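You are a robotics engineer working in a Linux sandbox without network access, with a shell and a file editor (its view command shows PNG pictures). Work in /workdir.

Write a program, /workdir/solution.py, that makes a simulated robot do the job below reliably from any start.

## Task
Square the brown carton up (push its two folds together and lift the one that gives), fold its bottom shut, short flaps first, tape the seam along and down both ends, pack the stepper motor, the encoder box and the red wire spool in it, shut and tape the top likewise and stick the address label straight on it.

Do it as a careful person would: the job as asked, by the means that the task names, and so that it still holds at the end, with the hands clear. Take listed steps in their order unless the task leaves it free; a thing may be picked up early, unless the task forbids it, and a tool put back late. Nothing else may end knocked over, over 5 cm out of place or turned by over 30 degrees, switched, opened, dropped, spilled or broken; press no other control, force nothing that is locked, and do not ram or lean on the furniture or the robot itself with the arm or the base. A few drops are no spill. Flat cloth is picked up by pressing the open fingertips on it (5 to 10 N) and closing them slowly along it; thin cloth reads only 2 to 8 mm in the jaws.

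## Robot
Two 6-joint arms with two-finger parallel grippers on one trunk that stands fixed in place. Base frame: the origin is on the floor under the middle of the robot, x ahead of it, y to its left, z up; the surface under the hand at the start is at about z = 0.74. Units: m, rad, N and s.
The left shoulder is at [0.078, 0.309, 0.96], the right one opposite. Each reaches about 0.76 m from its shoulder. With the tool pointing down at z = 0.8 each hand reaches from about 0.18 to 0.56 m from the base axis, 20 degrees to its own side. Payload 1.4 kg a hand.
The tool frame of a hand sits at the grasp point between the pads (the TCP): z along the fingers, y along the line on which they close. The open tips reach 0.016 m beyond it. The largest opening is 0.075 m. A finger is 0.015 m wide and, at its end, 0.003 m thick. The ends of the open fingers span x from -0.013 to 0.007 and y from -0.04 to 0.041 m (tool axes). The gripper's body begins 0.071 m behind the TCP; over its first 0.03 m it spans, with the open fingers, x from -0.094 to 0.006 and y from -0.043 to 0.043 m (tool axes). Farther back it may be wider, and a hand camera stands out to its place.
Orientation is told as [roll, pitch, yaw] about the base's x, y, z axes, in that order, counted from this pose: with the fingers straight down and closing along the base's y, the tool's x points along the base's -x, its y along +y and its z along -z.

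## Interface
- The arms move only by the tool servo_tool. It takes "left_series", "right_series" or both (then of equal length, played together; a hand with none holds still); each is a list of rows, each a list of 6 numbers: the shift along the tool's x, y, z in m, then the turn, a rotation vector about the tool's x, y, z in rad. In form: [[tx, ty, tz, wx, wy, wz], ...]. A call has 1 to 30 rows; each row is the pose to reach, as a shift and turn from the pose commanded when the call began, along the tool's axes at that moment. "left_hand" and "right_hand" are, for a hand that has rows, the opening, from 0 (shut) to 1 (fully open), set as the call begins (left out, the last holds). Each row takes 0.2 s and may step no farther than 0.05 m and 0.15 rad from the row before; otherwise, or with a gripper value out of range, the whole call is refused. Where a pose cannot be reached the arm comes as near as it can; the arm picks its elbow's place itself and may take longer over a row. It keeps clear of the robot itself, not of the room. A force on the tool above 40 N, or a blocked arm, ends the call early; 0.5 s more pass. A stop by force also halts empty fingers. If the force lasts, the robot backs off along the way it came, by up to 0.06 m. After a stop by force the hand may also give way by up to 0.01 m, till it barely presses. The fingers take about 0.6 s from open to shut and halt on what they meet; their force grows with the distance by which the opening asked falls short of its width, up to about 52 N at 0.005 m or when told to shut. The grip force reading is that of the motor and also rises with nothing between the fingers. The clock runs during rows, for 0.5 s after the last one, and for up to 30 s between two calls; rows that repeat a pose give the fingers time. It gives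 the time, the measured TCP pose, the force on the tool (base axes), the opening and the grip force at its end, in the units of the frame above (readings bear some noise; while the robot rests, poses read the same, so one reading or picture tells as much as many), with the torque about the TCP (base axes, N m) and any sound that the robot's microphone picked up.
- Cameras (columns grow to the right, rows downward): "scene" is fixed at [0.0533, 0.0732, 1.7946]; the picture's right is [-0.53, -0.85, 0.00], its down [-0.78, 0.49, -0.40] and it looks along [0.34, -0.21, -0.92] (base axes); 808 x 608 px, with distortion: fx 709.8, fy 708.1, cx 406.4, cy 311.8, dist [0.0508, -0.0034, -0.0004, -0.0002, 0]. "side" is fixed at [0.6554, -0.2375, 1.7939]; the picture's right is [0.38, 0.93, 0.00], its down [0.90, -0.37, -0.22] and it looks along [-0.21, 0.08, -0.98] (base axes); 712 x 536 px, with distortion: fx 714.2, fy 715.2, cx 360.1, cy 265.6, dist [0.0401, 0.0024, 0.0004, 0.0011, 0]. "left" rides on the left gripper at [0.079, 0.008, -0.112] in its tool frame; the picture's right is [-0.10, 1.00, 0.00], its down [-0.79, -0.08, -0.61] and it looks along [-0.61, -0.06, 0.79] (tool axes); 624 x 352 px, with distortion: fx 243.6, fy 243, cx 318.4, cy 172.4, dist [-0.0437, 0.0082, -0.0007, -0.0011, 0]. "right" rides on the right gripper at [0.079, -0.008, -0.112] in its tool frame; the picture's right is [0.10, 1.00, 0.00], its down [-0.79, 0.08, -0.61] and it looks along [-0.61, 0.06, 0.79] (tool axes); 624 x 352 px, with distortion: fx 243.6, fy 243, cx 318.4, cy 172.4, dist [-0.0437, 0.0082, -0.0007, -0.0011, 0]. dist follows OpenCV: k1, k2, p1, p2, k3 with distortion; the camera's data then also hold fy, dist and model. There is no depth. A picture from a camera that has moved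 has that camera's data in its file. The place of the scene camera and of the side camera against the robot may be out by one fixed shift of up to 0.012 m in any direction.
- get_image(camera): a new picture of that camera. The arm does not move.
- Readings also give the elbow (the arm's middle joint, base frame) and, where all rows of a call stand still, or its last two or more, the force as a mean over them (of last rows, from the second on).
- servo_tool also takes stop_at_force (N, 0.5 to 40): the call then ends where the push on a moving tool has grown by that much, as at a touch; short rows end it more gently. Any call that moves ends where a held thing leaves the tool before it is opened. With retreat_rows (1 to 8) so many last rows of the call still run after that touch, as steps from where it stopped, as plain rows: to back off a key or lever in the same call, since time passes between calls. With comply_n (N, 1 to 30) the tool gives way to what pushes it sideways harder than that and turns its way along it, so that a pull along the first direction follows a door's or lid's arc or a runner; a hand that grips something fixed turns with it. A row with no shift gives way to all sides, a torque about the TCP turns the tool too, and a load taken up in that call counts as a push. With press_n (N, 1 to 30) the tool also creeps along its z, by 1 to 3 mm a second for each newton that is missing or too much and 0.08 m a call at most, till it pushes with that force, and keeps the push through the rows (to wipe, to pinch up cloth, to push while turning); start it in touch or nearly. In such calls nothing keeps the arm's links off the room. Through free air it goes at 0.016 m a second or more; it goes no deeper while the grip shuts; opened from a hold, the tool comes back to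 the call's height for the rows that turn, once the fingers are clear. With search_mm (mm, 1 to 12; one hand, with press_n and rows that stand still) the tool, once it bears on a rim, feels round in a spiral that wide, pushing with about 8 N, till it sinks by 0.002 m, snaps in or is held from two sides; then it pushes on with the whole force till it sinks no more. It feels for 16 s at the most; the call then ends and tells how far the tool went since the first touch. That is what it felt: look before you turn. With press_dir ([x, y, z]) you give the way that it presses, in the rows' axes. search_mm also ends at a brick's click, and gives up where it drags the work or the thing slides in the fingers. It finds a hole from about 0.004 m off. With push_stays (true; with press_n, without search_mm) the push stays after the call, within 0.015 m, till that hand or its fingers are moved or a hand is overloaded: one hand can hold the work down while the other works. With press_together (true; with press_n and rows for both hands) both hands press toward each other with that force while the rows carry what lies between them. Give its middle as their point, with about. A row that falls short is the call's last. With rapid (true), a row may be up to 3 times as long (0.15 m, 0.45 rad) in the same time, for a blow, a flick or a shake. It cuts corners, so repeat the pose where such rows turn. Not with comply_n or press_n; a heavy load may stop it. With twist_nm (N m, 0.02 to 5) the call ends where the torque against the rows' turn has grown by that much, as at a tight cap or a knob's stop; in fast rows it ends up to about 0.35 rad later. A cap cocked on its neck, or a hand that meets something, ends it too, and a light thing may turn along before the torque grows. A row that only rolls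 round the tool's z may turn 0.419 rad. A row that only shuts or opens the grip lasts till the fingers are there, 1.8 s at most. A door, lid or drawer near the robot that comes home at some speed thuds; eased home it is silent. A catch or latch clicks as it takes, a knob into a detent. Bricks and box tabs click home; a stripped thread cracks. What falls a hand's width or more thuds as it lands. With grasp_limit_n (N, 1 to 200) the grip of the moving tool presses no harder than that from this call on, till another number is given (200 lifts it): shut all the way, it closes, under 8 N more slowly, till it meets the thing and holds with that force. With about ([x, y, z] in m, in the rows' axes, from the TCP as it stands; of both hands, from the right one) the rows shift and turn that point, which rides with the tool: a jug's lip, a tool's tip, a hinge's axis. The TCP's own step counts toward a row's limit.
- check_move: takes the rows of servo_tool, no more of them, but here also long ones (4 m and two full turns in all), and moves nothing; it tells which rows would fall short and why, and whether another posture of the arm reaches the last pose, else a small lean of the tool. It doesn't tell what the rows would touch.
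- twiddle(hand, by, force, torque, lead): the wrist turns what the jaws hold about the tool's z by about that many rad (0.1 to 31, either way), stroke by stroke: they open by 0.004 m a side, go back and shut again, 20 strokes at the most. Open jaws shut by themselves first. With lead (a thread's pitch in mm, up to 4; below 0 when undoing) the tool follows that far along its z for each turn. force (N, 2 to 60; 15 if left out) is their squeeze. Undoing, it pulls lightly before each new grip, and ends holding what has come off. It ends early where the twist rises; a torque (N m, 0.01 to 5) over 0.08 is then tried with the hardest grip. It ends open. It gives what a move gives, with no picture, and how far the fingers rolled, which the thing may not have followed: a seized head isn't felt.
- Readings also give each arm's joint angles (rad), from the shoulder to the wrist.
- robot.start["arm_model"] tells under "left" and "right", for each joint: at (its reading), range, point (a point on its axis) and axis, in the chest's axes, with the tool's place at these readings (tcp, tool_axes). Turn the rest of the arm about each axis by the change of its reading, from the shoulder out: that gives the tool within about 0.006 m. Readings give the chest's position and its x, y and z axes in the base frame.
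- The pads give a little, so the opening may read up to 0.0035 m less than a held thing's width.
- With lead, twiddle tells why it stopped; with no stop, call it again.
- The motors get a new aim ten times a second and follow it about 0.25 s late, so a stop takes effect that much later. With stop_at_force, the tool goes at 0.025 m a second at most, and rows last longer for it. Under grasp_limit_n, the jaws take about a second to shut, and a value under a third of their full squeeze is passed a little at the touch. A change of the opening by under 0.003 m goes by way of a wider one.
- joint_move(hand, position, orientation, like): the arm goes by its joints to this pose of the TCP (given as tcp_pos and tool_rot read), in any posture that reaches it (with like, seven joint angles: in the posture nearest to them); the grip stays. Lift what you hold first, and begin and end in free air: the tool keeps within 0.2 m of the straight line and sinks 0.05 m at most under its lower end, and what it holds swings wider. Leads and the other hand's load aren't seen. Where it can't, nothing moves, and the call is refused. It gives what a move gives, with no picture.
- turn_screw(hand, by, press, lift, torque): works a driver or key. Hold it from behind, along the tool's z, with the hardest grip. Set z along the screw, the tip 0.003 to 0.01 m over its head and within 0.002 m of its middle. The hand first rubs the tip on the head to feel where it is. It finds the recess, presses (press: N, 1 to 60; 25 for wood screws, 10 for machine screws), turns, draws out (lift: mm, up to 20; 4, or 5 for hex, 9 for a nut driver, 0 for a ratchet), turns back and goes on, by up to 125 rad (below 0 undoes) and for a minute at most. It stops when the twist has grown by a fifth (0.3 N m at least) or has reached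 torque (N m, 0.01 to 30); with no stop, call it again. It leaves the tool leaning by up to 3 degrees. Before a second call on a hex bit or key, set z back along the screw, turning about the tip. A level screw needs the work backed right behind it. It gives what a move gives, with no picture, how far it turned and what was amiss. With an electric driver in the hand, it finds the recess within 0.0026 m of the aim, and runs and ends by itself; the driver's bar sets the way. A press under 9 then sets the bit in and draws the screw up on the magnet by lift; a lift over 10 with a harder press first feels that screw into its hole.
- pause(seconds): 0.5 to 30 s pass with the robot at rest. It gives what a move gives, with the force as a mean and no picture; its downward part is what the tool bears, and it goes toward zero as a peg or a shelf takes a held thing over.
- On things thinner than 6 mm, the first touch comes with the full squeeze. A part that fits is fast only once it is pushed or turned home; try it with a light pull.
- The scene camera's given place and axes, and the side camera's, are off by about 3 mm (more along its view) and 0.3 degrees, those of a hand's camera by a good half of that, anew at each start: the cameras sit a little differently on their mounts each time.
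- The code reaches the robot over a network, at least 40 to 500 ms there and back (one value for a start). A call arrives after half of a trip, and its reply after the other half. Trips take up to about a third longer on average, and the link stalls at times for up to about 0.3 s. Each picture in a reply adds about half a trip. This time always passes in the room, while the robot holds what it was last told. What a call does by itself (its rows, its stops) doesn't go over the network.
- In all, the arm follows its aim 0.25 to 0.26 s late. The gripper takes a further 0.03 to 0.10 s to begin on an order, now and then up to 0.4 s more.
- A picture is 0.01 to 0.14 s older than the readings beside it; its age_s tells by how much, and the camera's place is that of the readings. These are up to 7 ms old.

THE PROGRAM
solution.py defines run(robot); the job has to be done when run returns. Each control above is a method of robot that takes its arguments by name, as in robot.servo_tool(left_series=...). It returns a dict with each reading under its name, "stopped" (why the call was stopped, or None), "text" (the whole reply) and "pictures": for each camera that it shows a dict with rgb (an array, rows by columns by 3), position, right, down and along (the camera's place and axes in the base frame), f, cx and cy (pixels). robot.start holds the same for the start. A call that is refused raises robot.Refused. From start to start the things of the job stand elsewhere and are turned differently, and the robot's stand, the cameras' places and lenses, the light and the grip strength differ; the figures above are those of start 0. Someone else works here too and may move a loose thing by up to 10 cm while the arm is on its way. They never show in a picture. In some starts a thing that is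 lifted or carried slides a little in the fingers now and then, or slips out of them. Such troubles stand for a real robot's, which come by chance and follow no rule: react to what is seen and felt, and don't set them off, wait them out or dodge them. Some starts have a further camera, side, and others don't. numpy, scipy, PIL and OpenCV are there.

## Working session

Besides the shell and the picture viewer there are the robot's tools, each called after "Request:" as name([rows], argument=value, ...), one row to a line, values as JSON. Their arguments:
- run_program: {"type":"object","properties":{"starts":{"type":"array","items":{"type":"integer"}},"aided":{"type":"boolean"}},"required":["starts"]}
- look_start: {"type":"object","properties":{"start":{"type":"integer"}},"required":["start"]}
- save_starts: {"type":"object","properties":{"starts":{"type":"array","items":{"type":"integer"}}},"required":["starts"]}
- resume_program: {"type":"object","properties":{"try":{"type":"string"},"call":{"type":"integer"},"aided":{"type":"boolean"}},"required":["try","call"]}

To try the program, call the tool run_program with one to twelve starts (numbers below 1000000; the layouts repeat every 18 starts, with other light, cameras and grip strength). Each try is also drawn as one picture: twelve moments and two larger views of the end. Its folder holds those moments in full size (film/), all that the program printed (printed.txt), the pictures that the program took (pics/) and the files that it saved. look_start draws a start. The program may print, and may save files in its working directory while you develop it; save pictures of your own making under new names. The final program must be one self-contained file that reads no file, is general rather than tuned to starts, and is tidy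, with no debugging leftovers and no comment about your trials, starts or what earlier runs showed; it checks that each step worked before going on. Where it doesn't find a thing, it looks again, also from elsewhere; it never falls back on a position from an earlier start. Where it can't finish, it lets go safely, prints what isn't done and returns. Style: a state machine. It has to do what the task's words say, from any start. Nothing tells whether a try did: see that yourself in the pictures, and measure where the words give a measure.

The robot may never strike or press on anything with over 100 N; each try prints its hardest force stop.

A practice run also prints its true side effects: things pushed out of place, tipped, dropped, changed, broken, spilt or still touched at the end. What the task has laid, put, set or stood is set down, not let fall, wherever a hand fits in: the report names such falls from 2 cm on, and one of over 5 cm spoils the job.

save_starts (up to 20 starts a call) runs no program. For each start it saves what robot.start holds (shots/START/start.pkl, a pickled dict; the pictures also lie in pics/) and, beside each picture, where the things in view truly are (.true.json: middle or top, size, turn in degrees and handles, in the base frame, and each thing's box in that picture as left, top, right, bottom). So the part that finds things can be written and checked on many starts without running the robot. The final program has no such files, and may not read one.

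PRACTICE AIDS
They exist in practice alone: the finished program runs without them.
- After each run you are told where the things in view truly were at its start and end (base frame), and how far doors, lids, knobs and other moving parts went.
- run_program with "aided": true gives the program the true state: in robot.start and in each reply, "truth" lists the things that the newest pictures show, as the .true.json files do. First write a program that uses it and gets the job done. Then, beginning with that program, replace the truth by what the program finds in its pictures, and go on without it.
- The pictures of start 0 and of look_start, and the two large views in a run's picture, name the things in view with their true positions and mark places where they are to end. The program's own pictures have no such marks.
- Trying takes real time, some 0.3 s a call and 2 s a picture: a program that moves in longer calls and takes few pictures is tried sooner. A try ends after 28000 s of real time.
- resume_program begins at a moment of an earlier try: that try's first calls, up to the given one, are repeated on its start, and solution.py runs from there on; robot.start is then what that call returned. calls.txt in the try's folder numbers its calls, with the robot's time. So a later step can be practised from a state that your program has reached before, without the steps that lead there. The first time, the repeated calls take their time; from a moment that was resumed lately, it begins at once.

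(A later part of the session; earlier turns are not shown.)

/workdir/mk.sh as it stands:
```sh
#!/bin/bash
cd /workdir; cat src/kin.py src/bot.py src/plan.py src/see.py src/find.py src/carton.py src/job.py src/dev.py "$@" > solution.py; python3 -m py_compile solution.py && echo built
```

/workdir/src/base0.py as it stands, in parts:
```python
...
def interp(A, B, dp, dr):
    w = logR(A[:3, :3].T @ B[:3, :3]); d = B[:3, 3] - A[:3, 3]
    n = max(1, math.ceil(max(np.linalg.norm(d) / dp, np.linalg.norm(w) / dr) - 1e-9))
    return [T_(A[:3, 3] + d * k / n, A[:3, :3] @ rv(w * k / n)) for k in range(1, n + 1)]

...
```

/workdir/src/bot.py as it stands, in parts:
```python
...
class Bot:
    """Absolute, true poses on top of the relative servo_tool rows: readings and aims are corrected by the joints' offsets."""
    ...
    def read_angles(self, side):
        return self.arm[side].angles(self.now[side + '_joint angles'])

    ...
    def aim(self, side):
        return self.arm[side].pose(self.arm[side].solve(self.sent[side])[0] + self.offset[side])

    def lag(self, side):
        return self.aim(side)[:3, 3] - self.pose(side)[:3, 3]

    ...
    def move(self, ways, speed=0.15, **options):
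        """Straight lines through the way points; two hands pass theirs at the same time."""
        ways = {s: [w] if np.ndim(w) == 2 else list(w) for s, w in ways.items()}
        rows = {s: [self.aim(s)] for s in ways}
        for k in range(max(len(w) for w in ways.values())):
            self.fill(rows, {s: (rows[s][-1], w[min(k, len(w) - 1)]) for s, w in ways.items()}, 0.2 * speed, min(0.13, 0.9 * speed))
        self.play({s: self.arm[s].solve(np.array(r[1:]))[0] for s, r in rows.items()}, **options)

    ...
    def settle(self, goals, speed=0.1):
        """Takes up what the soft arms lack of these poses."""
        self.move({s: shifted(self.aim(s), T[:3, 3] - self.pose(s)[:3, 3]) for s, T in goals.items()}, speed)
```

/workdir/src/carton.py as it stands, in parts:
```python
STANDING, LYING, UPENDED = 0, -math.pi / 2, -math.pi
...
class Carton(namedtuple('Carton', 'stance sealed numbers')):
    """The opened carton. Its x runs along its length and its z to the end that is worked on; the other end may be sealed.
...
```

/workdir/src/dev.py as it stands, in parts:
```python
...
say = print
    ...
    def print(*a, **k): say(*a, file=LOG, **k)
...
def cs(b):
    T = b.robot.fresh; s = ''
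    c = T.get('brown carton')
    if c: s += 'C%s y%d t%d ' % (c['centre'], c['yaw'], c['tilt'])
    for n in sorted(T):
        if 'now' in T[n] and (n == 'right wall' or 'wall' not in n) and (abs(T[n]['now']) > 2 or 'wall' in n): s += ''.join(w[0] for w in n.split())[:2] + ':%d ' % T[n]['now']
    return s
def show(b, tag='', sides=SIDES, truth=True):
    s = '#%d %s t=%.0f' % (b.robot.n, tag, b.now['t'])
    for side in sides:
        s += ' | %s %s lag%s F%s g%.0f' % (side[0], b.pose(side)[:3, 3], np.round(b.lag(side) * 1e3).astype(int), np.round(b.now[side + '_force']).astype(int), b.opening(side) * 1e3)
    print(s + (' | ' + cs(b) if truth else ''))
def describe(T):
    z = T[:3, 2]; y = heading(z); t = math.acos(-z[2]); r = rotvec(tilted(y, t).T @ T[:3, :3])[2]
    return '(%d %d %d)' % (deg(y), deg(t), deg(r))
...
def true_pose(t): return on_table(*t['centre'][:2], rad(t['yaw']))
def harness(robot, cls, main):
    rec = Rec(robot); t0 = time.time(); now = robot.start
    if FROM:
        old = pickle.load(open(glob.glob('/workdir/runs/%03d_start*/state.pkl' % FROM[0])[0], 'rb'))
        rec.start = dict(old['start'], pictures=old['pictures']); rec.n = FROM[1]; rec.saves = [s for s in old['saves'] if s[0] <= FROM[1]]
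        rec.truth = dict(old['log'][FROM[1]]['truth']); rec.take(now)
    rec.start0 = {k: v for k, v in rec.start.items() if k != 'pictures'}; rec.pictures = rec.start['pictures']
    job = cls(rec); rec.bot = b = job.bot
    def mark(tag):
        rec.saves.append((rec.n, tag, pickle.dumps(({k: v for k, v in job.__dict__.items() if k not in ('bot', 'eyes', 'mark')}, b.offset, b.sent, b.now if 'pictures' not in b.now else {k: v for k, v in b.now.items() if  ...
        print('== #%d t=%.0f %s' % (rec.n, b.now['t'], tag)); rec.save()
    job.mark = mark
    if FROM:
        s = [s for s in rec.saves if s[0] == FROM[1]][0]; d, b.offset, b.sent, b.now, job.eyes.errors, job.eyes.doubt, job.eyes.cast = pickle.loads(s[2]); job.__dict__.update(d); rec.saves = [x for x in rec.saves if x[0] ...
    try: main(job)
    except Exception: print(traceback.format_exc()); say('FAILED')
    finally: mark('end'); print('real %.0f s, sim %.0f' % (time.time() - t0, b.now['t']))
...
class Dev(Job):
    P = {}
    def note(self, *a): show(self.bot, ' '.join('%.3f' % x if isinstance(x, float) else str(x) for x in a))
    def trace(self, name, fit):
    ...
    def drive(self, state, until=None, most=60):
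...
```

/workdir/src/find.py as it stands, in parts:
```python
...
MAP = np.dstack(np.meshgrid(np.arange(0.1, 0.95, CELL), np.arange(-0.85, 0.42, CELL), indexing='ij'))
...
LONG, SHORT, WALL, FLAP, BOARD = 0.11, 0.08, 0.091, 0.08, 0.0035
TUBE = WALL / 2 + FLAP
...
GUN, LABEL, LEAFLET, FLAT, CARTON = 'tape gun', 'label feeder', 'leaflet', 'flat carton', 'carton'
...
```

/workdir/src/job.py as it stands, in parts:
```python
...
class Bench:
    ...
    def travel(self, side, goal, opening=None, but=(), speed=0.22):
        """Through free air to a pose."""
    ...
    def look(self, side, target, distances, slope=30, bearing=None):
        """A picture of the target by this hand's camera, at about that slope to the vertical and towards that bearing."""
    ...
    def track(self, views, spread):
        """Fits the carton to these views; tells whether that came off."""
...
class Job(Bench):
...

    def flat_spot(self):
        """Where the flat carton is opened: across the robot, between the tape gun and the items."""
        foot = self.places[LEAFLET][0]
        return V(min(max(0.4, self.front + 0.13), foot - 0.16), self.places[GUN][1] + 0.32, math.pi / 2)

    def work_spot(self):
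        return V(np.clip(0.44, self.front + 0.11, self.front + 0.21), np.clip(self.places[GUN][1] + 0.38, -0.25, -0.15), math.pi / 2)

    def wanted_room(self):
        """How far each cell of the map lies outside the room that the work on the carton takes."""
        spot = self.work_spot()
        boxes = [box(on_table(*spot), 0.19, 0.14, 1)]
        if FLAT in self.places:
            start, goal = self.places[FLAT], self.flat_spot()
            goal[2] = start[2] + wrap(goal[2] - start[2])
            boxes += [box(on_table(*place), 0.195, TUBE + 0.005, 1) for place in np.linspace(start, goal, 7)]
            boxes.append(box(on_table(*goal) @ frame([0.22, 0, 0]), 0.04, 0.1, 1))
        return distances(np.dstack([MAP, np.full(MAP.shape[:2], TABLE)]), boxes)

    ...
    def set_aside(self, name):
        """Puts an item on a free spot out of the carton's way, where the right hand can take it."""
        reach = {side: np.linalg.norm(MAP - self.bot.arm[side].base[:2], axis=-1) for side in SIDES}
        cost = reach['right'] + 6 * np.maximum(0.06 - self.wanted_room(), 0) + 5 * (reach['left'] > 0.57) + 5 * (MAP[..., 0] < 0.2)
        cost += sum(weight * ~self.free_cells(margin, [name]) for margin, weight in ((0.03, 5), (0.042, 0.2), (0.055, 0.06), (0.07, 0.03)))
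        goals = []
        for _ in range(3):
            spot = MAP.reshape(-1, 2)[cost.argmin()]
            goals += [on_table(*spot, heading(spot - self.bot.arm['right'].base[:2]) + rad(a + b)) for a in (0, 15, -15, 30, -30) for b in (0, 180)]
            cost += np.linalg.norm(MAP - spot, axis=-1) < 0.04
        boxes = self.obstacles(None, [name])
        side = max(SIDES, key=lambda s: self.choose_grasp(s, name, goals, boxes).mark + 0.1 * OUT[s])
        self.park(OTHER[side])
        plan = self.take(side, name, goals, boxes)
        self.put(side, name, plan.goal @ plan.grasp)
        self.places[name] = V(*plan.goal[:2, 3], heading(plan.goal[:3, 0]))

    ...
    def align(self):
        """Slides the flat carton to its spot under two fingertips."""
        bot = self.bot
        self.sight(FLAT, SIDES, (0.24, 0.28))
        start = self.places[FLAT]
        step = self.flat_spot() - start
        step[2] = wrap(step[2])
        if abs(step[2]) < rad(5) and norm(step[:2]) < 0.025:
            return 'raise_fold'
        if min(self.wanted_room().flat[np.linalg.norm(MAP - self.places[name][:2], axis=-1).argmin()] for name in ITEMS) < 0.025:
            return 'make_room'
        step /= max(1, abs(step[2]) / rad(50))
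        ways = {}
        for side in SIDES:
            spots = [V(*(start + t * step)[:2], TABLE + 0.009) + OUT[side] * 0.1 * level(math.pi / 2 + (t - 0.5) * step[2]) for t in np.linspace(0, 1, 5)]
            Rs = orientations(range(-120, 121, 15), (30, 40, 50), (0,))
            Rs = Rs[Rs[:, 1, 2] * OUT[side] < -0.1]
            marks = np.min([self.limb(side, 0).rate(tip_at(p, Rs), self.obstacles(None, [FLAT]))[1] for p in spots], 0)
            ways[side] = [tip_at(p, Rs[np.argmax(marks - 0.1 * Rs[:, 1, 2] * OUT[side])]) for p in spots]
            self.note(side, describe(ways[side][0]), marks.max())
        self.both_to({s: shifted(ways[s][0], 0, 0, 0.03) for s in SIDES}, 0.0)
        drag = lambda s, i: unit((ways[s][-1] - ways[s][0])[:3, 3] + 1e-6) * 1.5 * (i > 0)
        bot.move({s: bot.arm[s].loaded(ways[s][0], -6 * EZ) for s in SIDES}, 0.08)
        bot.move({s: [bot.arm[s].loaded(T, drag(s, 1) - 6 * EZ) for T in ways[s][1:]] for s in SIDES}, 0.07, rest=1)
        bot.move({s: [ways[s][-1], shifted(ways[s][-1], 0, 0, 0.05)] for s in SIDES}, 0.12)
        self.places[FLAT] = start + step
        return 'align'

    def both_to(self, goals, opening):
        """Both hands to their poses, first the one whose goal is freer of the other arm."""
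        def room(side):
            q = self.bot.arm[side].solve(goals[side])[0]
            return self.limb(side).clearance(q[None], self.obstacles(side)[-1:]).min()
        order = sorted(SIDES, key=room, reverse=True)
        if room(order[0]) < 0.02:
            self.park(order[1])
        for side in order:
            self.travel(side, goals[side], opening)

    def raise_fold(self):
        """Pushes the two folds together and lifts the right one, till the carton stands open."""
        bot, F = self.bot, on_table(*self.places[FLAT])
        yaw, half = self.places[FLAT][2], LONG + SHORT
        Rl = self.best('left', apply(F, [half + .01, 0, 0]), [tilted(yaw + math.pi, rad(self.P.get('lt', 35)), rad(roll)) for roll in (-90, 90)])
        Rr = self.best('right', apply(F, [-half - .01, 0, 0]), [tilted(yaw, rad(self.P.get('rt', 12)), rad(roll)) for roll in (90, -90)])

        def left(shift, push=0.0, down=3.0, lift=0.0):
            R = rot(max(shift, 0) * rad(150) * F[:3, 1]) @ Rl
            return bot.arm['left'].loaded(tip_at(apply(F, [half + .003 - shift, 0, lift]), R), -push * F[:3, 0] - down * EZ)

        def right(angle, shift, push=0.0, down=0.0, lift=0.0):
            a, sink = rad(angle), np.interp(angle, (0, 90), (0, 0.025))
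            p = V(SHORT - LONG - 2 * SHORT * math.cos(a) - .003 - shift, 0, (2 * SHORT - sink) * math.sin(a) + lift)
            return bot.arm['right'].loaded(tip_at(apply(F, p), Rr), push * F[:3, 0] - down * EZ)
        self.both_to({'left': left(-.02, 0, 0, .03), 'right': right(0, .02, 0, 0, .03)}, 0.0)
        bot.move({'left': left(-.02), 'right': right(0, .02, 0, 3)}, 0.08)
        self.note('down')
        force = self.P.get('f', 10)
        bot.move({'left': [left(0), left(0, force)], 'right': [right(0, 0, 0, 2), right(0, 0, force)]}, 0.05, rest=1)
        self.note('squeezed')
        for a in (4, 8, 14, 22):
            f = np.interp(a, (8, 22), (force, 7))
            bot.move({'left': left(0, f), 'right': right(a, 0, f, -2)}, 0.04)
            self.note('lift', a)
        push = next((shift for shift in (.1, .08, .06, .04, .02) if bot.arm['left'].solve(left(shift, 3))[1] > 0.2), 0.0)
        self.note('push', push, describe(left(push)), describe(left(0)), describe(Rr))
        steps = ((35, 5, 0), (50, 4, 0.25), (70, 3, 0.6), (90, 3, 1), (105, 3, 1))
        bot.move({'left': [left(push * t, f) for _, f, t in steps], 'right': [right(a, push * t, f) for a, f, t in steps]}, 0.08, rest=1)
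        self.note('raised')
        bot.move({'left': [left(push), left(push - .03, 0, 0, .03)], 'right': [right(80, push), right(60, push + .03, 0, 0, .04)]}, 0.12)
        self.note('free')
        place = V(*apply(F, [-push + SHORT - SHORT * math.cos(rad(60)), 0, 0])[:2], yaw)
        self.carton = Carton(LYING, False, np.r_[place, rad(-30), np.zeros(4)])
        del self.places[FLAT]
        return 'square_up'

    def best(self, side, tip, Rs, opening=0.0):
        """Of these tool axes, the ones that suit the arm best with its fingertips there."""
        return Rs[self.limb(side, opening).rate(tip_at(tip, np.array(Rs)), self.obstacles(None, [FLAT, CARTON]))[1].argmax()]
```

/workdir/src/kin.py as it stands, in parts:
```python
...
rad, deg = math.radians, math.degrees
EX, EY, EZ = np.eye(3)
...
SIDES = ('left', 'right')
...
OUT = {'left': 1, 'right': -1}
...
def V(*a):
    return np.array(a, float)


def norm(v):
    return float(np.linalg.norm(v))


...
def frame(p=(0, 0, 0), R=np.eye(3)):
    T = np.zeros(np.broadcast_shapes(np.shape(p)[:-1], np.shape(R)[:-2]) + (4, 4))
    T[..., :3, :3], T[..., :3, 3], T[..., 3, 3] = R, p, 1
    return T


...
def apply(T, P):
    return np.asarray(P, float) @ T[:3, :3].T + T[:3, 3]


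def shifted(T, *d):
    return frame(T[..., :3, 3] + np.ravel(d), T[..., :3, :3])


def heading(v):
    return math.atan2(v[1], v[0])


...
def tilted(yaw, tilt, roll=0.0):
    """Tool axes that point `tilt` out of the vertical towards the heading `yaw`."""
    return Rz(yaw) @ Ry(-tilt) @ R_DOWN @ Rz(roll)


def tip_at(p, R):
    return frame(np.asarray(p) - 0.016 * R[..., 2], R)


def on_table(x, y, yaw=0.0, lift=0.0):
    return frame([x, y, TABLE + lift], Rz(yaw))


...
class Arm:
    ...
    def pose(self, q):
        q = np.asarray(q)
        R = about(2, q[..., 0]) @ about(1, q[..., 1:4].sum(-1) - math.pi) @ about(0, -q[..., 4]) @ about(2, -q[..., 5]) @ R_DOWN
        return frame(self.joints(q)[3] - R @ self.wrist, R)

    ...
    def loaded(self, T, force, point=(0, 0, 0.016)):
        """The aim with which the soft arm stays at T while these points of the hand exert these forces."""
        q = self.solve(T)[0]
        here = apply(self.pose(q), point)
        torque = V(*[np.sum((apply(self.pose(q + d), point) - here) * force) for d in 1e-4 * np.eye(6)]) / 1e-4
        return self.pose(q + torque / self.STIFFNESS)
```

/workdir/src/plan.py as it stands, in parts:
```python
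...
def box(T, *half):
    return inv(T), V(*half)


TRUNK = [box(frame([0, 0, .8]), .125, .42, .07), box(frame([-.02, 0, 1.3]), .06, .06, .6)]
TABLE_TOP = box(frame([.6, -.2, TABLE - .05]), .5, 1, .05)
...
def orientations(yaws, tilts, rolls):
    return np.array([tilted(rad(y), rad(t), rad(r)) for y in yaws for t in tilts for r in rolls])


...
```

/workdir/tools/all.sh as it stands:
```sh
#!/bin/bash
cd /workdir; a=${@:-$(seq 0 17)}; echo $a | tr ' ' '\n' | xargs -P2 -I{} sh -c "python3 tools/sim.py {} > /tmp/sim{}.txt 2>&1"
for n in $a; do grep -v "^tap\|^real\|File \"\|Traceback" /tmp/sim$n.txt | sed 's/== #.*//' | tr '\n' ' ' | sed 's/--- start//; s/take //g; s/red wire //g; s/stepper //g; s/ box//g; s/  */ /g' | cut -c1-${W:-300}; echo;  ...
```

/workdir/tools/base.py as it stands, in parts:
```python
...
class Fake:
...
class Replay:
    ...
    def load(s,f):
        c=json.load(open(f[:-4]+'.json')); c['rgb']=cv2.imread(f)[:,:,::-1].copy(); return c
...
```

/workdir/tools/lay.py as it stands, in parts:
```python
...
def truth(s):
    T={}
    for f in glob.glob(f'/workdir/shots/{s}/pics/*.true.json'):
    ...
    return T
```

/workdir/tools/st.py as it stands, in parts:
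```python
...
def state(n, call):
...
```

```bash
cd /workdir && cut -c1-190 runs/034_start17/log.txt | grep -v "File\|\^\^\|~~" | head -90
```

```text
== #0 t=0 survey
fla:-1,-2,0 tap:5,-7,1 lab:-4,-1,0 enc:-2,-1,0 red:-2,0,0 ste:-2,-2,-10
== #20 t=38 make_room
#22 fit red wire spool share 0.98 err -11,-6,0 
#22 take left red wire spool (0 0 145) 0.700 t=62 | l [ 0.312 -0.115  0.854] lag[-2  1 -5] F[-4  8  0] g75 | r [ 0.279 -0.498  1.003] lag[0 0 1] F[ 0  2 -1] g0 | C[0.433, -0.271, 0.742] y-92
#26 gripped 0.051 [-0.001  0.001 -0.002] t=69 | l [ 0.322 -0.107  0.766] lag[ 0  1 -1] F[0 0 0] g51 | r [ 0.28  -0.498  1.004] lag[0 0 0] F[ 0  0 -1] g0 | C[0.433, -0.271, 0.742] y-92 t0 rw:
#31 put 0.051 [ 0.001  0.002 -0.002] t=77 | l [0.286 0.007 0.764] lag[ 1  0 -3] F[-1  0  2] g51 | r [ 0.28  -0.498  1.004] lag[0 0 0] F[ 0 -1 -1] g0 | C[0.433, -0.271, 0.742] y-92 t0 rw:2 
== #33 t=79 make_room
#35 fit stepper motor share 0.65 err -5,-4,-3 
#35 take left stepper motor (-21 32 0) 0.700 t=84 | l [ 0.452 -0.033  0.858] lag[-1  3 -4] F[ 3 -3  3] g75 | r [ 0.28  -0.498  1.004] lag[0 0 0] F[0 0 0] g0 | C[0.433, -0.271, 0.742] y-92 t0
#39 gripped 0.042 [ 0.004 -0.003  0.001] t=91 | l [ 0.467 -0.039  0.771] lag[-1  1 -1] F[0 1 1] g42 | r [ 0.28  -0.498  1.004] lag[0 0 0] F[0 0 0] g0 | C[0.433, -0.271, 0.742] y-92 t0 rw:2 
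#44 put 0.042 [ 0.002 -0.002  0.   ] t=98 | l [0.332 0.068 0.771] lag[ 5 -3  1] F[0 0 2] g42 | r [ 0.28  -0.498  1.004] lag[0 0 0] F[ 0  1 -1] g0 | C[0.433, -0.271, 0.742] y-92 t0 rw:2 
== #46 t=101 make_room
#48 fit encoder box share 1.00 err -9,-6,0 
#48 take left encoder box (1 24 0) 0.700 t=104 | l [ 0.358 -0.034  0.859] lag[ 2 -2 -3] F[-4  9  0] g75 | r [ 0.279 -0.498  1.004] lag[0 1 0] F[0 0 0] g0 | C[0.433, -0.271, 0.742] y-92 t0 rw
#52 gripped 0.048 [ 0.001  0.001 -0.002] t=110 | l [ 0.371 -0.038  0.773] lag[ 0  0 -1] F[0 0 0] g48 | r [ 0.28  -0.498  1.004] lag[0 0 0] F[-1 -1  0] g0 | C[0.433, -0.271, 0.742] y-92 t0 rw
#57 put 0.048 [ 0.    -0.001 -0.001] t=117 | l [ 0.395 -0.001  0.771] lag[ 1  0 -3] F[0 0 2] g48 | r [ 0.28  -0.498  1.004] lag[0 0 0] F[ 0 -1  0] g0 | C[0.433, -0.271, 0.742] y-92 t0 rw:2 
== #59 t=120 make_room
== #59 t=120 align
#63 fit flat carton share 0.65 err -3,-5,2 
#63 left (-90 50 0) 0.369 t=125 | l [ 0.405 -0.253  0.876] lag[-1 -2  2] F[ 1 -1  0] g63 | r [ 0.389 -0.394  0.906] lag[ 0  1 -3] F[-5  2 -1] g0 | C[0.433, -0.271, 0.742] y-92 t0 rw:2 
#63 right (59 40 0) 1.000 t=125 | l [ 0.405 -0.253  0.876] lag[-1 -2  2] F[ 1 -1  0] g63 | r [ 0.389 -0.394  0.906] lag[ 0  1 -3] F[-5  2 -1] g0 | C[0.433, -0.271, 0.742] y-92 t0 rw:2 
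== #68 t=139 align
#72 fit flat carton share 0.74 err -10,-6,1 
#72 left (-90 50 0) 0.369 t=144 | l [ 0.329 -0.276  0.874] lag[-1 -1  4] F[ 2 -3  1] g0 | r [ 0.399 -0.353  0.872] lag[-2  0  3] F[ 2 -2 -3] g0 | C[0.44, -0.272, 0.742] y-97 t0 rw:2 
#72 right (59 40 0) 1.000 t=144 | l [ 0.329 -0.276  0.874] lag[-1 -1  4] F[ 2 -3  1] g0 | r [ 0.399 -0.353  0.872] lag[-2  0  3] F[ 2 -2 -3] g0 | C[0.44, -0.272, 0.742] y-97 t0 rw:2 
== #77 t=156 align
#81 fit flat carton share 0.78 err -12,-4,1 
#81 left (-90 50 0) 0.369 t=162 | l [ 0.33  -0.275  0.874] lag[-1 -1  6] F[ 2 -6 -1] g0 | r [ 0.403 -0.361  0.875] lag[-3  1  1] F[ 6 -2  0] g0 | C[0.444, -0.271, 0.742] y-99 t0 rw:2 
#81 right (59 40 0) 1.000 t=162 | l [ 0.33  -0.275  0.874] lag[-1 -1  6] F[ 2 -6 -1] g0 | r [ 0.403 -0.361  0.875] lag[-3  1  1] F[ 6 -2  0] g0 | C[0.444, -0.271, 0.742] y-99 t0 rw:2 
== #86 t=174 align
#90 fit flat carton share 0.78 err -11,-4,1 
#90 left (-90 50 0) 0.369 t=180 | l [ 0.33  -0.276  0.875] lag[0 0 4] F[ 0 -3  0] g0 | r [ 0.399 -0.356  0.874] lag[-2 -1  2] F[ 7 -3  0] g0 | C[0.444, -0.27, 0.742] y-99 t0 rw:2 
#90 right (59 40 0) 1.000 t=180 | l [ 0.33  -0.276  0.875] lag[0 0 4] F[ 0 -3  0] g0 | r [ 0.399 -0.356  0.874] lag[-2 -1  2] F[ 7 -3  0] g0 | C[0.444, -0.27, 0.742] y-99 t0 rw:2 
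== #95 t=191 align
#99 fit flat carton share 0.80 err -12,-3,1 
#99 left (-90 50 0) 0.369 t=197 | l [ 0.329 -0.278  0.874] lag[0 1 6] F[ 2 -3  0] g0 | r [ 0.403 -0.361  0.875] lag[-3  1  1] F[ 2  0 -1] g0 | C[0.444, -0.27, 0.742] y-99 t0 rw:2 
#99 right (59 40 0) 1.000 t=197 | l [ 0.329 -0.278  0.874] lag[0 1 6] F[ 2 -3  0] g0 | r [ 0.403 -0.361  0.875] lag[-3  1  1] F[ 2  0 -1] g0 | C[0.444, -0.27, 0.742] y-99 t0 rw:2 
== #104 t=209 align
#108 fit flat carton share 0.69 err -12,0,1 
#108 left (-90 50 0) 0.369 t=215 | l [ 0.332 -0.277  0.877] lag[-3  0  3] F[ 1 -3 -1] g0 | r [ 0.397 -0.358  0.874] lag[1 0 2] F[ 6 -3  0] g0 | C[0.445, -0.269, 0.742] y-99 t0 rw:2 
#108 right (59 40 0) 1.000 t=215 | l [ 0.332 -0.277  0.877] lag[-3  0  3] F[ 1 -3 -1] g0 | r [ 0.397 -0.358  0.874] lag[1 0 2] F[ 6 -3  0] g0 | C[0.445, -0.269, 0.742] y-99 t0 rw:2 
== #113 t=226 align
#117 fit flat carton share 0.74 err -15,-3,1 
#117 left (-90 50 0) 0.369 t=232 | l [ 0.33  -0.275  0.873] lag[-1 -1  6] F[ 1 -4 -1] g0 | r [ 0.399 -0.358  0.874] lag[-1 -1  3] F[ 3 -2 -1] g0 | C[0.444, -0.269, 0.742] y-99 t0 rw:2 
#117 right (59 40 0) 1.000 t=232 | l [ 0.33  -0.275  0.873] lag[-1 -1  6] F[ 1 -4 -1] g0 | r [ 0.399 -0.358  0.874] lag[-1 -1  3] F[ 3 -2 -1] g0 | C[0.444, -0.269, 0.742] y-99 t0 rw:2 
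== #122 t=243 align
#126 fit flat carton share 0.78 err -16,-6,1 
#126 left (-90 50 0) 0.369 t=249 | l [ 0.329 -0.275  0.873] lag[ 0 -2  8] F[ 1 -2  0] g0 | r [ 0.4   -0.357  0.875] lag[-4  0  1] F[-2  0 -1] g0 | C[0.442, -0.267, 0.742] y-97 t0 rw:2 
#126 right (59 40 0) 1.000 t=249 | l [ 0.329 -0.275  0.873] lag[ 0 -2  8] F[ 1 -2  0] g0 | r [ 0.4   -0.357  0.875] lag[-4  0  1] F[-2  0 -1] g0 | C[0.442, -0.267, 0.742] y-97 t0 rw:2 
== #131 t=260 align
#135 fit flat carton share 0.80 err -14,-6,1 
#135 left (-90 50 0) 0.369 t=266 | l [ 0.33  -0.276  0.876] lag[0 0 5] F[0 0 0] g0 | r [ 0.4   -0.358  0.873] lag[-1 -2  3] F[ 6 -2  0] g0 | C[0.444, -0.266, 0.742] y-98 t0 rw:2 
#135 right (59 40 0) 1.000 t=266 | l [ 0.33  -0.276  0.876] lag[0 0 5] F[0 0 0] g0 | r [ 0.4   -0.358  0.873] lag[-1 -2  3] F[ 6 -2  0] g0 | C[0.444, -0.266, 0.742] y-98 t0 rw:2 
== #140 t=278 align
#144 fit flat carton share 0.81 err -16,-6,0 
#144 left (-90 50 0) 0.369 t=284 | l [ 0.33  -0.276  0.875] lag[-1 -1  6] F[ 1 -2 -1] g0 | r [ 0.4   -0.358  0.874] lag[-2  0  2] F[ 6 -2  0] g0 | C[0.444, -0.266, 0.742] y-98 t0 rw:2 
#144 right (59 40 0) 1.000 t=284 | l [ 0.33  -0.276  0.875] lag[-1 -1  6] F[ 1 -2 -1] g0 | r [ 0.4   -0.358  0.874] lag[-2  0  2] F[ 6 -2  0] g0 | C[0.444, -0.266, 0.742] y-98 t0 rw:2 
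== #149 t=295 align
#153 fit flat carton share 0.82 err -14,-2,1 
#153 left (-59 40 0) 0.405 t=301 | l [ 0.332 -0.274  0.877] lag[-2 -1  3] F[0 0 0] g0 | r [ 0.401 -0.358  0.873] lag[-1  1  3] F[ 1 -1 -2] g0 | C[0.446, -0.266, 0.742] y-98 t0 rw:2 
#153 right (59 40 0) 1.000 t=301 | l [ 0.332 -0.274  0.877] lag[-2 -1  3] F[0 0 0] g0 | r [ 0.401 -0.358  0.873] lag[-1  1  3] F[ 1 -1 -2] g0 | C[0.446, -0.266, 0.742] y-98 t0 rw:2 
== #158 t=313 align
#162 fit flat carton share 0.80 err -13,-5,1 
== #162 t=318 raise_fold
#165 down t=330 | l [ 0.428 -0.123  0.749] lag[  0   6 -13] F[-12  10   6] g0 | r [ 0.405 -0.566  0.761] lag[  0   2 -14] F[ 2 -2  6] g0 | C[0.439, -0.263, 0.742] y-95 t0 rw:2 
#166 squeezed t=332 | l [ 0.425 -0.162  0.755] lag[ -6 -23  12] F[ 0  5 -1] g0 | r [ 0.409 -0.522  0.762] lag[-12  39  -1] F[-2 -6  2] g0 | C[0.437, -0.275, 0.742] y-94 t0 rw:2 
#167 lift 4 t=334 | l [ 0.427 -0.16   0.753] lag[ -8 -26  14] F[-12  15   3] g0 | r [ 0.405 -0.519  0.767] lag[-7 36 11] F[ 0 -7 -2] g0 | C[0.437, -0.273, 0.743] y-95 t0 rw:2 
#168 lift 8 t=335 | l [ 0.427 -0.16   0.753] lag[ -8 -26  14] F[-2  8  2] g0 | r [ 0.405 -0.518  0.78 ] lag[-6 37  9] F[-1 -7 -2] g0 | C[0.437, -0.273, 0.746] y-95 t2 rw:2 
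#169 lift 14 t=336 | l [ 0.427 -0.16   0.754] lag[ -7 -20   9] F[14 -4 -1] g0 | r [ 0.404 -0.518  0.794] lag[-4 31 10] F[-3 -4 -2] g0 | C[0.437, -0.273, 0.75] y-95 t5 rw:2 
#170 lift 22 t=338 | l [ 0.427 -0.158  0.753] lag[ -5 -13   4] F[10 -4  0] g0 | r [ 0.406 -0.515  0.816] lag[-4 25  7] F[ 1 -5  0] g0 | C[0.438, -0.271, 0.757] y-95 t8 rw:2 
#170 push 0.000 (-95 32 -91) (-95 32 -91) (86 11 89) t=338 | l [ 0.427 -0.158  0.753] lag[ -5 -13   4] F[10 -4  0] g0 | r [ 0.406 -0.515  0.816] lag[-4 25  7] F[ 1 -5  0] g0 | C[0.438, -0.27
#171 raised t=342 | l [ 0.434 -0.142  0.751] lag[ -8 -10  -7] F[14 -4  2] g0 | r [ 0.474 -0.457  0.922] lag[-55 129 -34] F[  2 -23  11] g0 | C[0.466, -0.244, 0.79] y-84 t26 rw:2 
#172 free t=344 | l [ 0.433 -0.118  0.781] lag[1 1 2] F[ 2 -2 -1] g0 | r [ 0.406 -0.498  0.922] lag[ 3  4 -2] F[-9  7 -4] g0 | C[0.446, -0.243, 0.742] y-95 t0 rw:2 
Traceback (most recent call last):
_pickle.PicklingError: Can't pickle <class '<run_path>.Carton'>: import of module '<run_path>' failed
```

```bash
cd /workdir && python3 - <<'E'
exec(open('/workdir/tools/base.py').read())
for s,ns in ((0,(61,62,63)),(10,(67,68,72,73)),(17,(165,166))):
    try: d=pickle.load(open(f'runs/034_start{s}/state.pkl','rb'))
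    except Exception as e: print(e); continue
    b=Bot(Fake(d['start']))
    for n in ns:
        if n not in d['log']: continue
        r=d['log'][n]['now']; b.now=r
        print(s,n,np.degrees(b.read_angles('left')).round(),r['left_tcp_pos'],r['left_force'],r['left_torque'],r['right_force'])
print(d['log'][20]['now']['text'][:100]); d=pickle.load(open(f'runs/034_start0/state.pkl','rb')); print(d['log'][63]['now']['text'][:900])
E
```

```text
0 61 [-31.  47.  90.  19.  33. -37.] [0.4071, -0.0401, 0.8051] [-1.0, 0.8, 0.4] [0.01, -0.03, 0.04] [-0.5, -0.3, 1.9]
0 62 [-31.  51.  90.  16.  32. -37.] [0.4049, -0.0334, 0.7693] [-4.0, 2.3, 2.3] [0.03, -0.02, 0.03] [-1.9, 0.6, 4.0]
0 63 [-32.  52.  87.  17.  32. -39.] [0.4057, -0.053, 0.7753] [-0.1, -0.1, -0.2] [-0.06, 0.05, -0.01] [0.6, -0.8, 0.7]
10 67 [-23.  52.  90.  22.  32. -26.] [0.4238, 0.0283, 0.7557] [-2.7, 1.1, 5.8] [0.0, -0.15, -0.02] [-9.1, 4.3, 3.4]
10 68 [-26.  53.  88.  21.  32. -29.] [0.4235, 0.0012, 0.7593] [-2.9, 9.3, 4.3] [0.15, -0.09, 0.05] [2.0, -9.2, 1.5]
10 72 [-26.  54.  87.  21.  32. -29.] [0.4241, 0.0027, 0.7583] [-2.3, 6.9, 6.5] [0.19, 0.07, 0.02] [5.6, -8.2, -2.0]
10 73 [-28.  60.  82.   9.  39. -42.] [0.4466, -0.0535, 0.7569] [-2.7, 3.4, 0.5] [0.0, 0.04, -0.03] [-9.4, 0.8, -1.9]
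t: 37.9
left_tcp_pos: [0.4682, 0.0637, 1.0297]
left_tool_rot: [0.382, 0.691, -2.003]
left_force: [-6
t: 130.5
left_tcp_pos: [0.4057, -0.053, 0.7753]
left_tool_rot: [-0.679, -0.001, -0.009]
left_force: [-0.1, -0.1, -0.2]
left_torque: [-0.06, 0.05, -0.01]
left_finger_gap: 0.0
left_grip_force: 0.0
left_joint angles: [0.567, 0.916, 0.0, 1.52, 0.3, 1.011, 0.677]
left_elbow: [0.2519, 0.1765, 1.1202]
right_tcp_pos: [0.4104, -0.4534, 0.756]
right_tool_rot: [0.147, -0.049, 0.038]
right_force: [0.6, -0.8, 0.7]
right_torque: [0.0, -0.01, 0.05]
right_finger_gap: 0.0
right_grip_force: 37.5
right_joint angles: [-0.428, 0.841, 0.0, 1.555, 0.768, 1.417, -0.471]
right_elbow: [0.259, -0.3902, 1.1352]
left joints allow a turn about the tool's z of: [2.793, -1.396]
right joints allow a turn about the tool's z of: [2.618, -1.571]
chest position: [-0.0002, 0.0, 0.9599]
chest axes: [[1.0, 0.0, 0.0], [0.0, 1.0, 0.0], [0.0, 0.0, 1.0]]
stops so far: 1, the hardest at 40 N
stopped in row 6 (left hand): the force 
```

View /workdir/runs/034_start10/film.png

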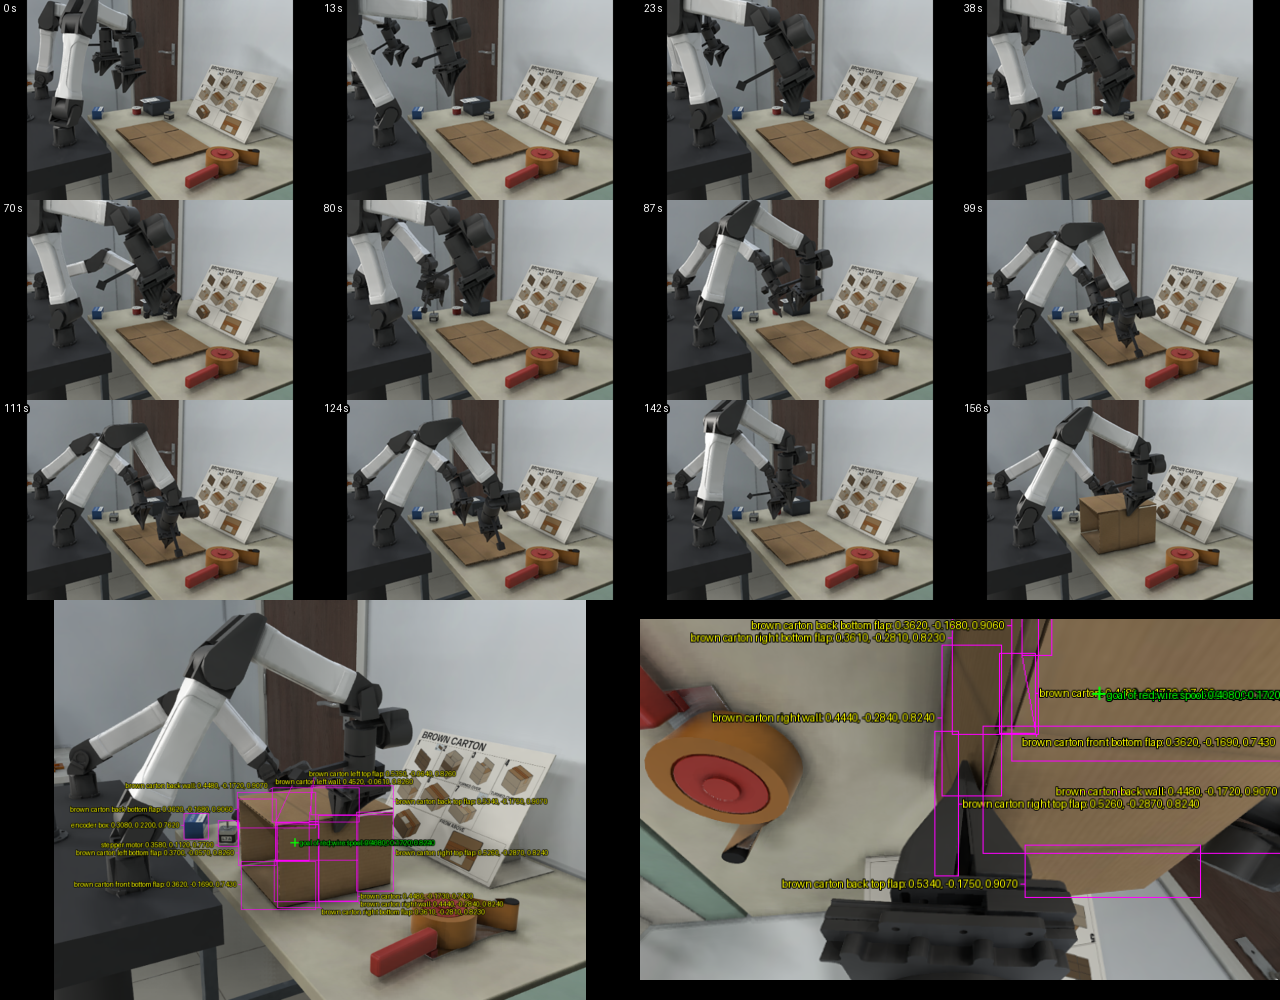

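```bash
cd /workdir
python3 - <<'E'
s=open('src/plan.py').read()
s=s.replace("box(frame([0, 0, .8]), .125, .42, .07)","box(frame([0, 0, .8]), .14, .43, .075)")
open('src/plan.py','w').write(s)
s=open('src/kin.py').read()
s=s.replace('''def on_table(''','''def tip_of(T):
    return apply(T, [0, 0, 0.016])


def on_table(''')
open('src/kin.py','w').write(s)
s=open('src/job.py').read()
old=s[s.index("    def flat_spot(self):"):s.index("    def work_spot")]
s=s.replace(old,'''    def flat_spot(self):
        """Where the flat carton is opened: across the robot, next to the tape gun, and short of the feeder and the leaflet."""
        y = self.places[GUN][1] + 0.32
        beside = self.places[LABEL][1] - y > 0.345
        farthest = min(0.42, 0.66 + 0.85 * y, self.places[LEAFLET][0] - 0.17, self.places[LABEL][0] - 0.19 + beside)
        return V(max(self.front + 0.125, farthest), y, math.pi / 2)

''')
s=s.replace("boxes.append(box(on_table(*goal) @ frame([0.22, 0, 0]), 0.04, 0.1, 1))","boxes.append(box(on_table(*goal) @ frame([0.22, 0, 0]), 0.04, TUBE, 1))")
s=s.replace("(MAP[..., 0] < 0.2)","(MAP[..., 0] < 0.23)")
s=s.replace("if abs(step[2]) < rad(5) and norm(step[:2]) < 0.025:","if (abs(step) < [0.03, 0.018, rad(6)]).all():")
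old=s[s.index("        drag = lambda s, i:"):s.index("        self.places[FLAT] = start + step")]
s=s.replace(old,'''        bot.move({s: bot.arm[s].loaded(ways[s][0], -6 * EZ) for s in SIDES}, 0.08)
        ends = {s: (bot.pose(s) + ways[s][-1] - ways[s][0])[:3, 3] for s in SIDES}
        self.note('pressed')
        bot.move({s: [bot.arm[s].loaded(T, -6 * EZ) for T in ways[s][1:]] for s in SIDES}, 0.07)
        for _ in range(3):
            lack = {s: (ends[s] - bot.pose(s)[:3, 3]) * [1, 1, 0] for s in SIDES}
            self.note('dragged', *lack.values())
            if max(map(norm, lack.values())) > 0.006:
                bot.move({s: shifted(bot.aim(s), lack[s].clip(-0.02, 0.02)) for s in SIDES}, 0.07)
        bot.move({s: [bot.pose(s), shifted(bot.pose(s), 0, 0, 0.05)] for s in SIDES}, 0.12)
''')
s=s.replace("ways[side] = [tip_at(p, Rs[np.argmax(marks - 0.1 * Rs[:, 1, 2] * OUT[side])]) for p in spots]","ways[side] = [tip_at(p, Rs[np.argmax(marks - 0.1 * Rs[:, 1, 2] * OUT[side] - 0.3 * Rs[:, 2, 2])]) for p in spots]")
s=s.replace("orientations(range(-120, 121, 15), (30, 40, 50), (0,))","orientations(range(-120, 121, 15), (20, 30, 40, 50), (0,))")
old=s[s.index("    def raise_fold(self):"):s.index("    def best(self")]
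s=s.replace(old,'''    def raise_fold(self):
        """Pushes the two folds together and lifts the right one, till the carton stands open."""
        bot, F = self.bot, on_table(*self.places[FLAT])
        yaw, along = self.places[FLAT][2], F[:3, 0]
        # Each hand meets its fold with the edge of a fingertip, at the height of the crease, while the other finger rests on the table.
        openings, tilts = {'left': self.P.get('lg', 0.0), 'right': self.P.get('rg', 0.015)}, {'left': rad(self.P.get('lt', 35)), 'right': rad(self.P.get('rt', 25))}
        poses = {}
        for side in SIDES:
            half = openings[side] / 2 + 0.003
            tip = apply(F, [OUT[side] * (LONG + SHORT + half * math.cos(tilts[side]) + 0.014), 0, half * math.sin(tilts[side])])
            Rs = [tilted(heading(-OUT[side] * along), tilts[side], rad(roll)) for roll in (-90, 90)]
            poses[side] = tip_at(tip, self.best(side, tip, Rs, openings[side]))
        self.both_to({s: shifted(poses[s], 0, 0, 0.025) for s in SIDES}, openings)
        bot.settle({s: shifted(poses[s], 0, 0, 0.025) for s in SIDES})
        bot.move({s: shifted(bot.aim(s), 0, 0, -0.036) for s in SIDES}, 0.06, rest=1)
        self.note('down')
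        poses = {s: shifted(T, 0, 0, tip_of(bot.pose(s))[2] - tip_of(T)[2]) for s, T in poses.items()}
        bot.move({s: shifted(poses[s], 0, 0, 0.003) for s in SIDES}, 0.06)
        bot.settle({s: shifted(poses[s], 0, 0, 0.002) for s in SIDES})
        self.note('hover', *[tip_of(bot.pose(s)) - tip_of(poses[s]) for s in SIDES])
        bot.move({s: shifted(bot.aim(s), -OUT[s] * 0.028 * along) for s in SIDES}, 0.04, rest=1)
        self.note('touch', *[tip_of(bot.pose(s)) - tip_of(poses[s]) for s in SIDES])
        poses = {s: shifted(T, along * ((tip_of(bot.pose(s)) - tip_of(T)) @ along)) for s, T in poses.items()}
        span = lambda: norm(tip_of(bot.pose('left')) - tip_of(bot.pose('right')))

        def push(angle, force, down=-1.0):
            a, sink = rad(angle), np.interp(angle, (10, 90), (0, 0.025))
            fold = shifted(poses['right'], 2 * SHORT * (1 - math.cos(a)) * along + (2 * SHORT - sink) * math.sin(a) * EZ)
            return {'left': bot.arm['left'].loaded(poses['left'], -force * along - 4 * EZ), 'right': bot.arm['right'].loaded(fold, force * along - down * EZ)}
        for args in ((0, 3, 2), (0, 8, 1), (5, 8), (10, 8), (10, 12), (10, 16), (10, 20), (20, 14), (30, 12)):
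            bot.move(push(*args), 0.05)
            self.note('push', *args, span())
        if self.bot.robot.truth['right wall']['now'] < 10:
            bot.move(push(0, 3), 0.1)
            return None
        steps = [push(a, f) for a, f in ((50, 4), (70, 3), (90, 3), (100, 3))]
        bot.move({s: [step[s] for step in steps] for s in SIDES}, 0.08, rest=1)
        self.note('raised')
        bot.move({'left': [poses['left'], shifted(poses['left'], 0.03 * (along + EZ))], 'right': [push(75, 0)['right'], shifted(push(55, 0)['right'], 0.04 * (EZ - along))]}, 0.12)
        self.note('free')
        self.carton = Carton(LYING, False, np.r_[apply(F, [SHORT / 2, 0, 0])[:2], yaw, rad(-30), np.zeros(4)])
        del self.places[FLAT]
        return 'square_up'

''')
s=s.replace("def both_to(self, goals, opening):","def both_to(self, goals, openings):").replace("self.travel(side, goals[side], opening)","self.travel(side, goals[side], openings[side])").replace("for s in SIDES}, 0.0)\n        bot.move({s: bot.arm[s].loaded(ways","for s in SIDES}, dict.fromkeys(SIDES, 0.0))\n        bot.move({s: bot.arm[s].loaded(ways")
open('src/job.py','w').write(s)
s=open('src/dev.py').read()
s=s.replace("pickle.dumps(({k: v for k, v in job.__dict__.items() if","pickle.dumps(({k: plain(v) for k, v in job.__dict__.items() if").replace("job.__dict__.update(d);","job.__dict__.update({k: globals()[v[1]](*v[2:]) if isinstance(v, tuple) and v[:1] == ('NT',) else v for k, v in d.items()});")
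s=s.replace("def harness(","def plain(v): return ('NT', type(v).__name__, *v) if hasattr(v, '_fields') else v\ndef harness(")
old=s[s.index("def show("):s.index("def describe(")]
s=s.replace(old,'''def ints(v): return ','.join('%d' % round(x) for x in v)
def show(b, tag='', sides=SIDES, truth=True):
    s = '#%d %s' % (b.robot.n, tag)
    for side in sides:
        if abs(b.pose(side)[1, 3]) < .48 or b.pose(side)[2, 3] < .96: s += ' |%s %s lag %s F %s' % (side[0], ints(1e3 * tip_of(b.pose(side))), ints(b.lag(side) * 1e3), ints(b.now[side + '_force']))
    print(s + (' |' + cs(b) if truth else ''))
''')
s=s.replace("s += 'C%s y%d t%d ' % (c['centre'], c['yaw'], c['tilt'])","s += 'C%s y%d t%d ' % (ints(1e3 * V(*c['centre'])), c['yaw'], c['tilt'])")
s=s.replace("""'%.3f' % x if isinstance(x, float) else str(x) for x in a))""","""'%.3f' % x if isinstance(x, float) else ints(1e3 * x) if isinstance(x, np.ndarray) else str(x) for x in a))""")
s=s.replace("print(traceback.format_exc()); say('FAILED')","print(''.join(l for l in traceback.format_exc().splitlines(True)[-9:] if '^^' not in l and '~~' not in l)); say('FAILED')")
open('src/dev.py','w').write(s)
E
cat > exp/a1.py <<'E'
def run(robot): harness(robot, Dev, main)
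def main(j):
    j.P = {1: dict(rg=0, rt=0)}.get(START, {})
    j.drive('survey', 'square_up', 14)
    if j.carton:
        b = j.bot; c = j.carton.pose()[:3, 3]
        v = [j.look(s, c, (.26, .3), 45, 0.3 * -OUT[s]) for s in SIDES]
        j.track(v, [.02, .02, .1, .4, .02, .02, .02, .02])
E
cat > tools/simx.py <<'E'
_tr=_truth
def _truth(n):
    T=_tr(n); T['brown carton right wall']=dict(T.get('brown carton right wall',{'name':'brown carton right wall'}),now=50); return T
E
./mk.sh exp/a1.py; W=250 tools/all.sh 0 1 2 7 8 11 12 17
```

```text
built
 0 left spool (0 0 100) 0.70; left encoder (0 0 28) 0.70; left (-90 29 0) 1.00; right (75 19 0) 1.00; 
 1 left (-90 19 0) 1.00; right (90 19 0) 1.00; 
 2 left spool (0 0 121) 0.70; left (-90 19 0) 1.00; right (75 19 0) 1.00; 
 7 left (-29 40 0) 1.00; right (75 19 0) 1.00; 
 8 left motor (-104 7 0) 0.70; left (-75 40 0) 1.00; right (90 19 0) 1.00; 
 11 left motor (0 0 122) 0.70; left spool (0 0 143) 0.70; left (-90 29 0) 1.00; right (90 19 0) 1.00; left (-75 29 0) 1.00; right (90 19 0) 1.00; 
 12 left spool (-89 15 0) 0.70; 
 17 left spool (0 0 129) 0.70; left motor (-19 32 0) 0.70; left encoder (0 0 0) 0.70; left (-90 50 0) 0.37; right (59 19 0) 1.00; 
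```

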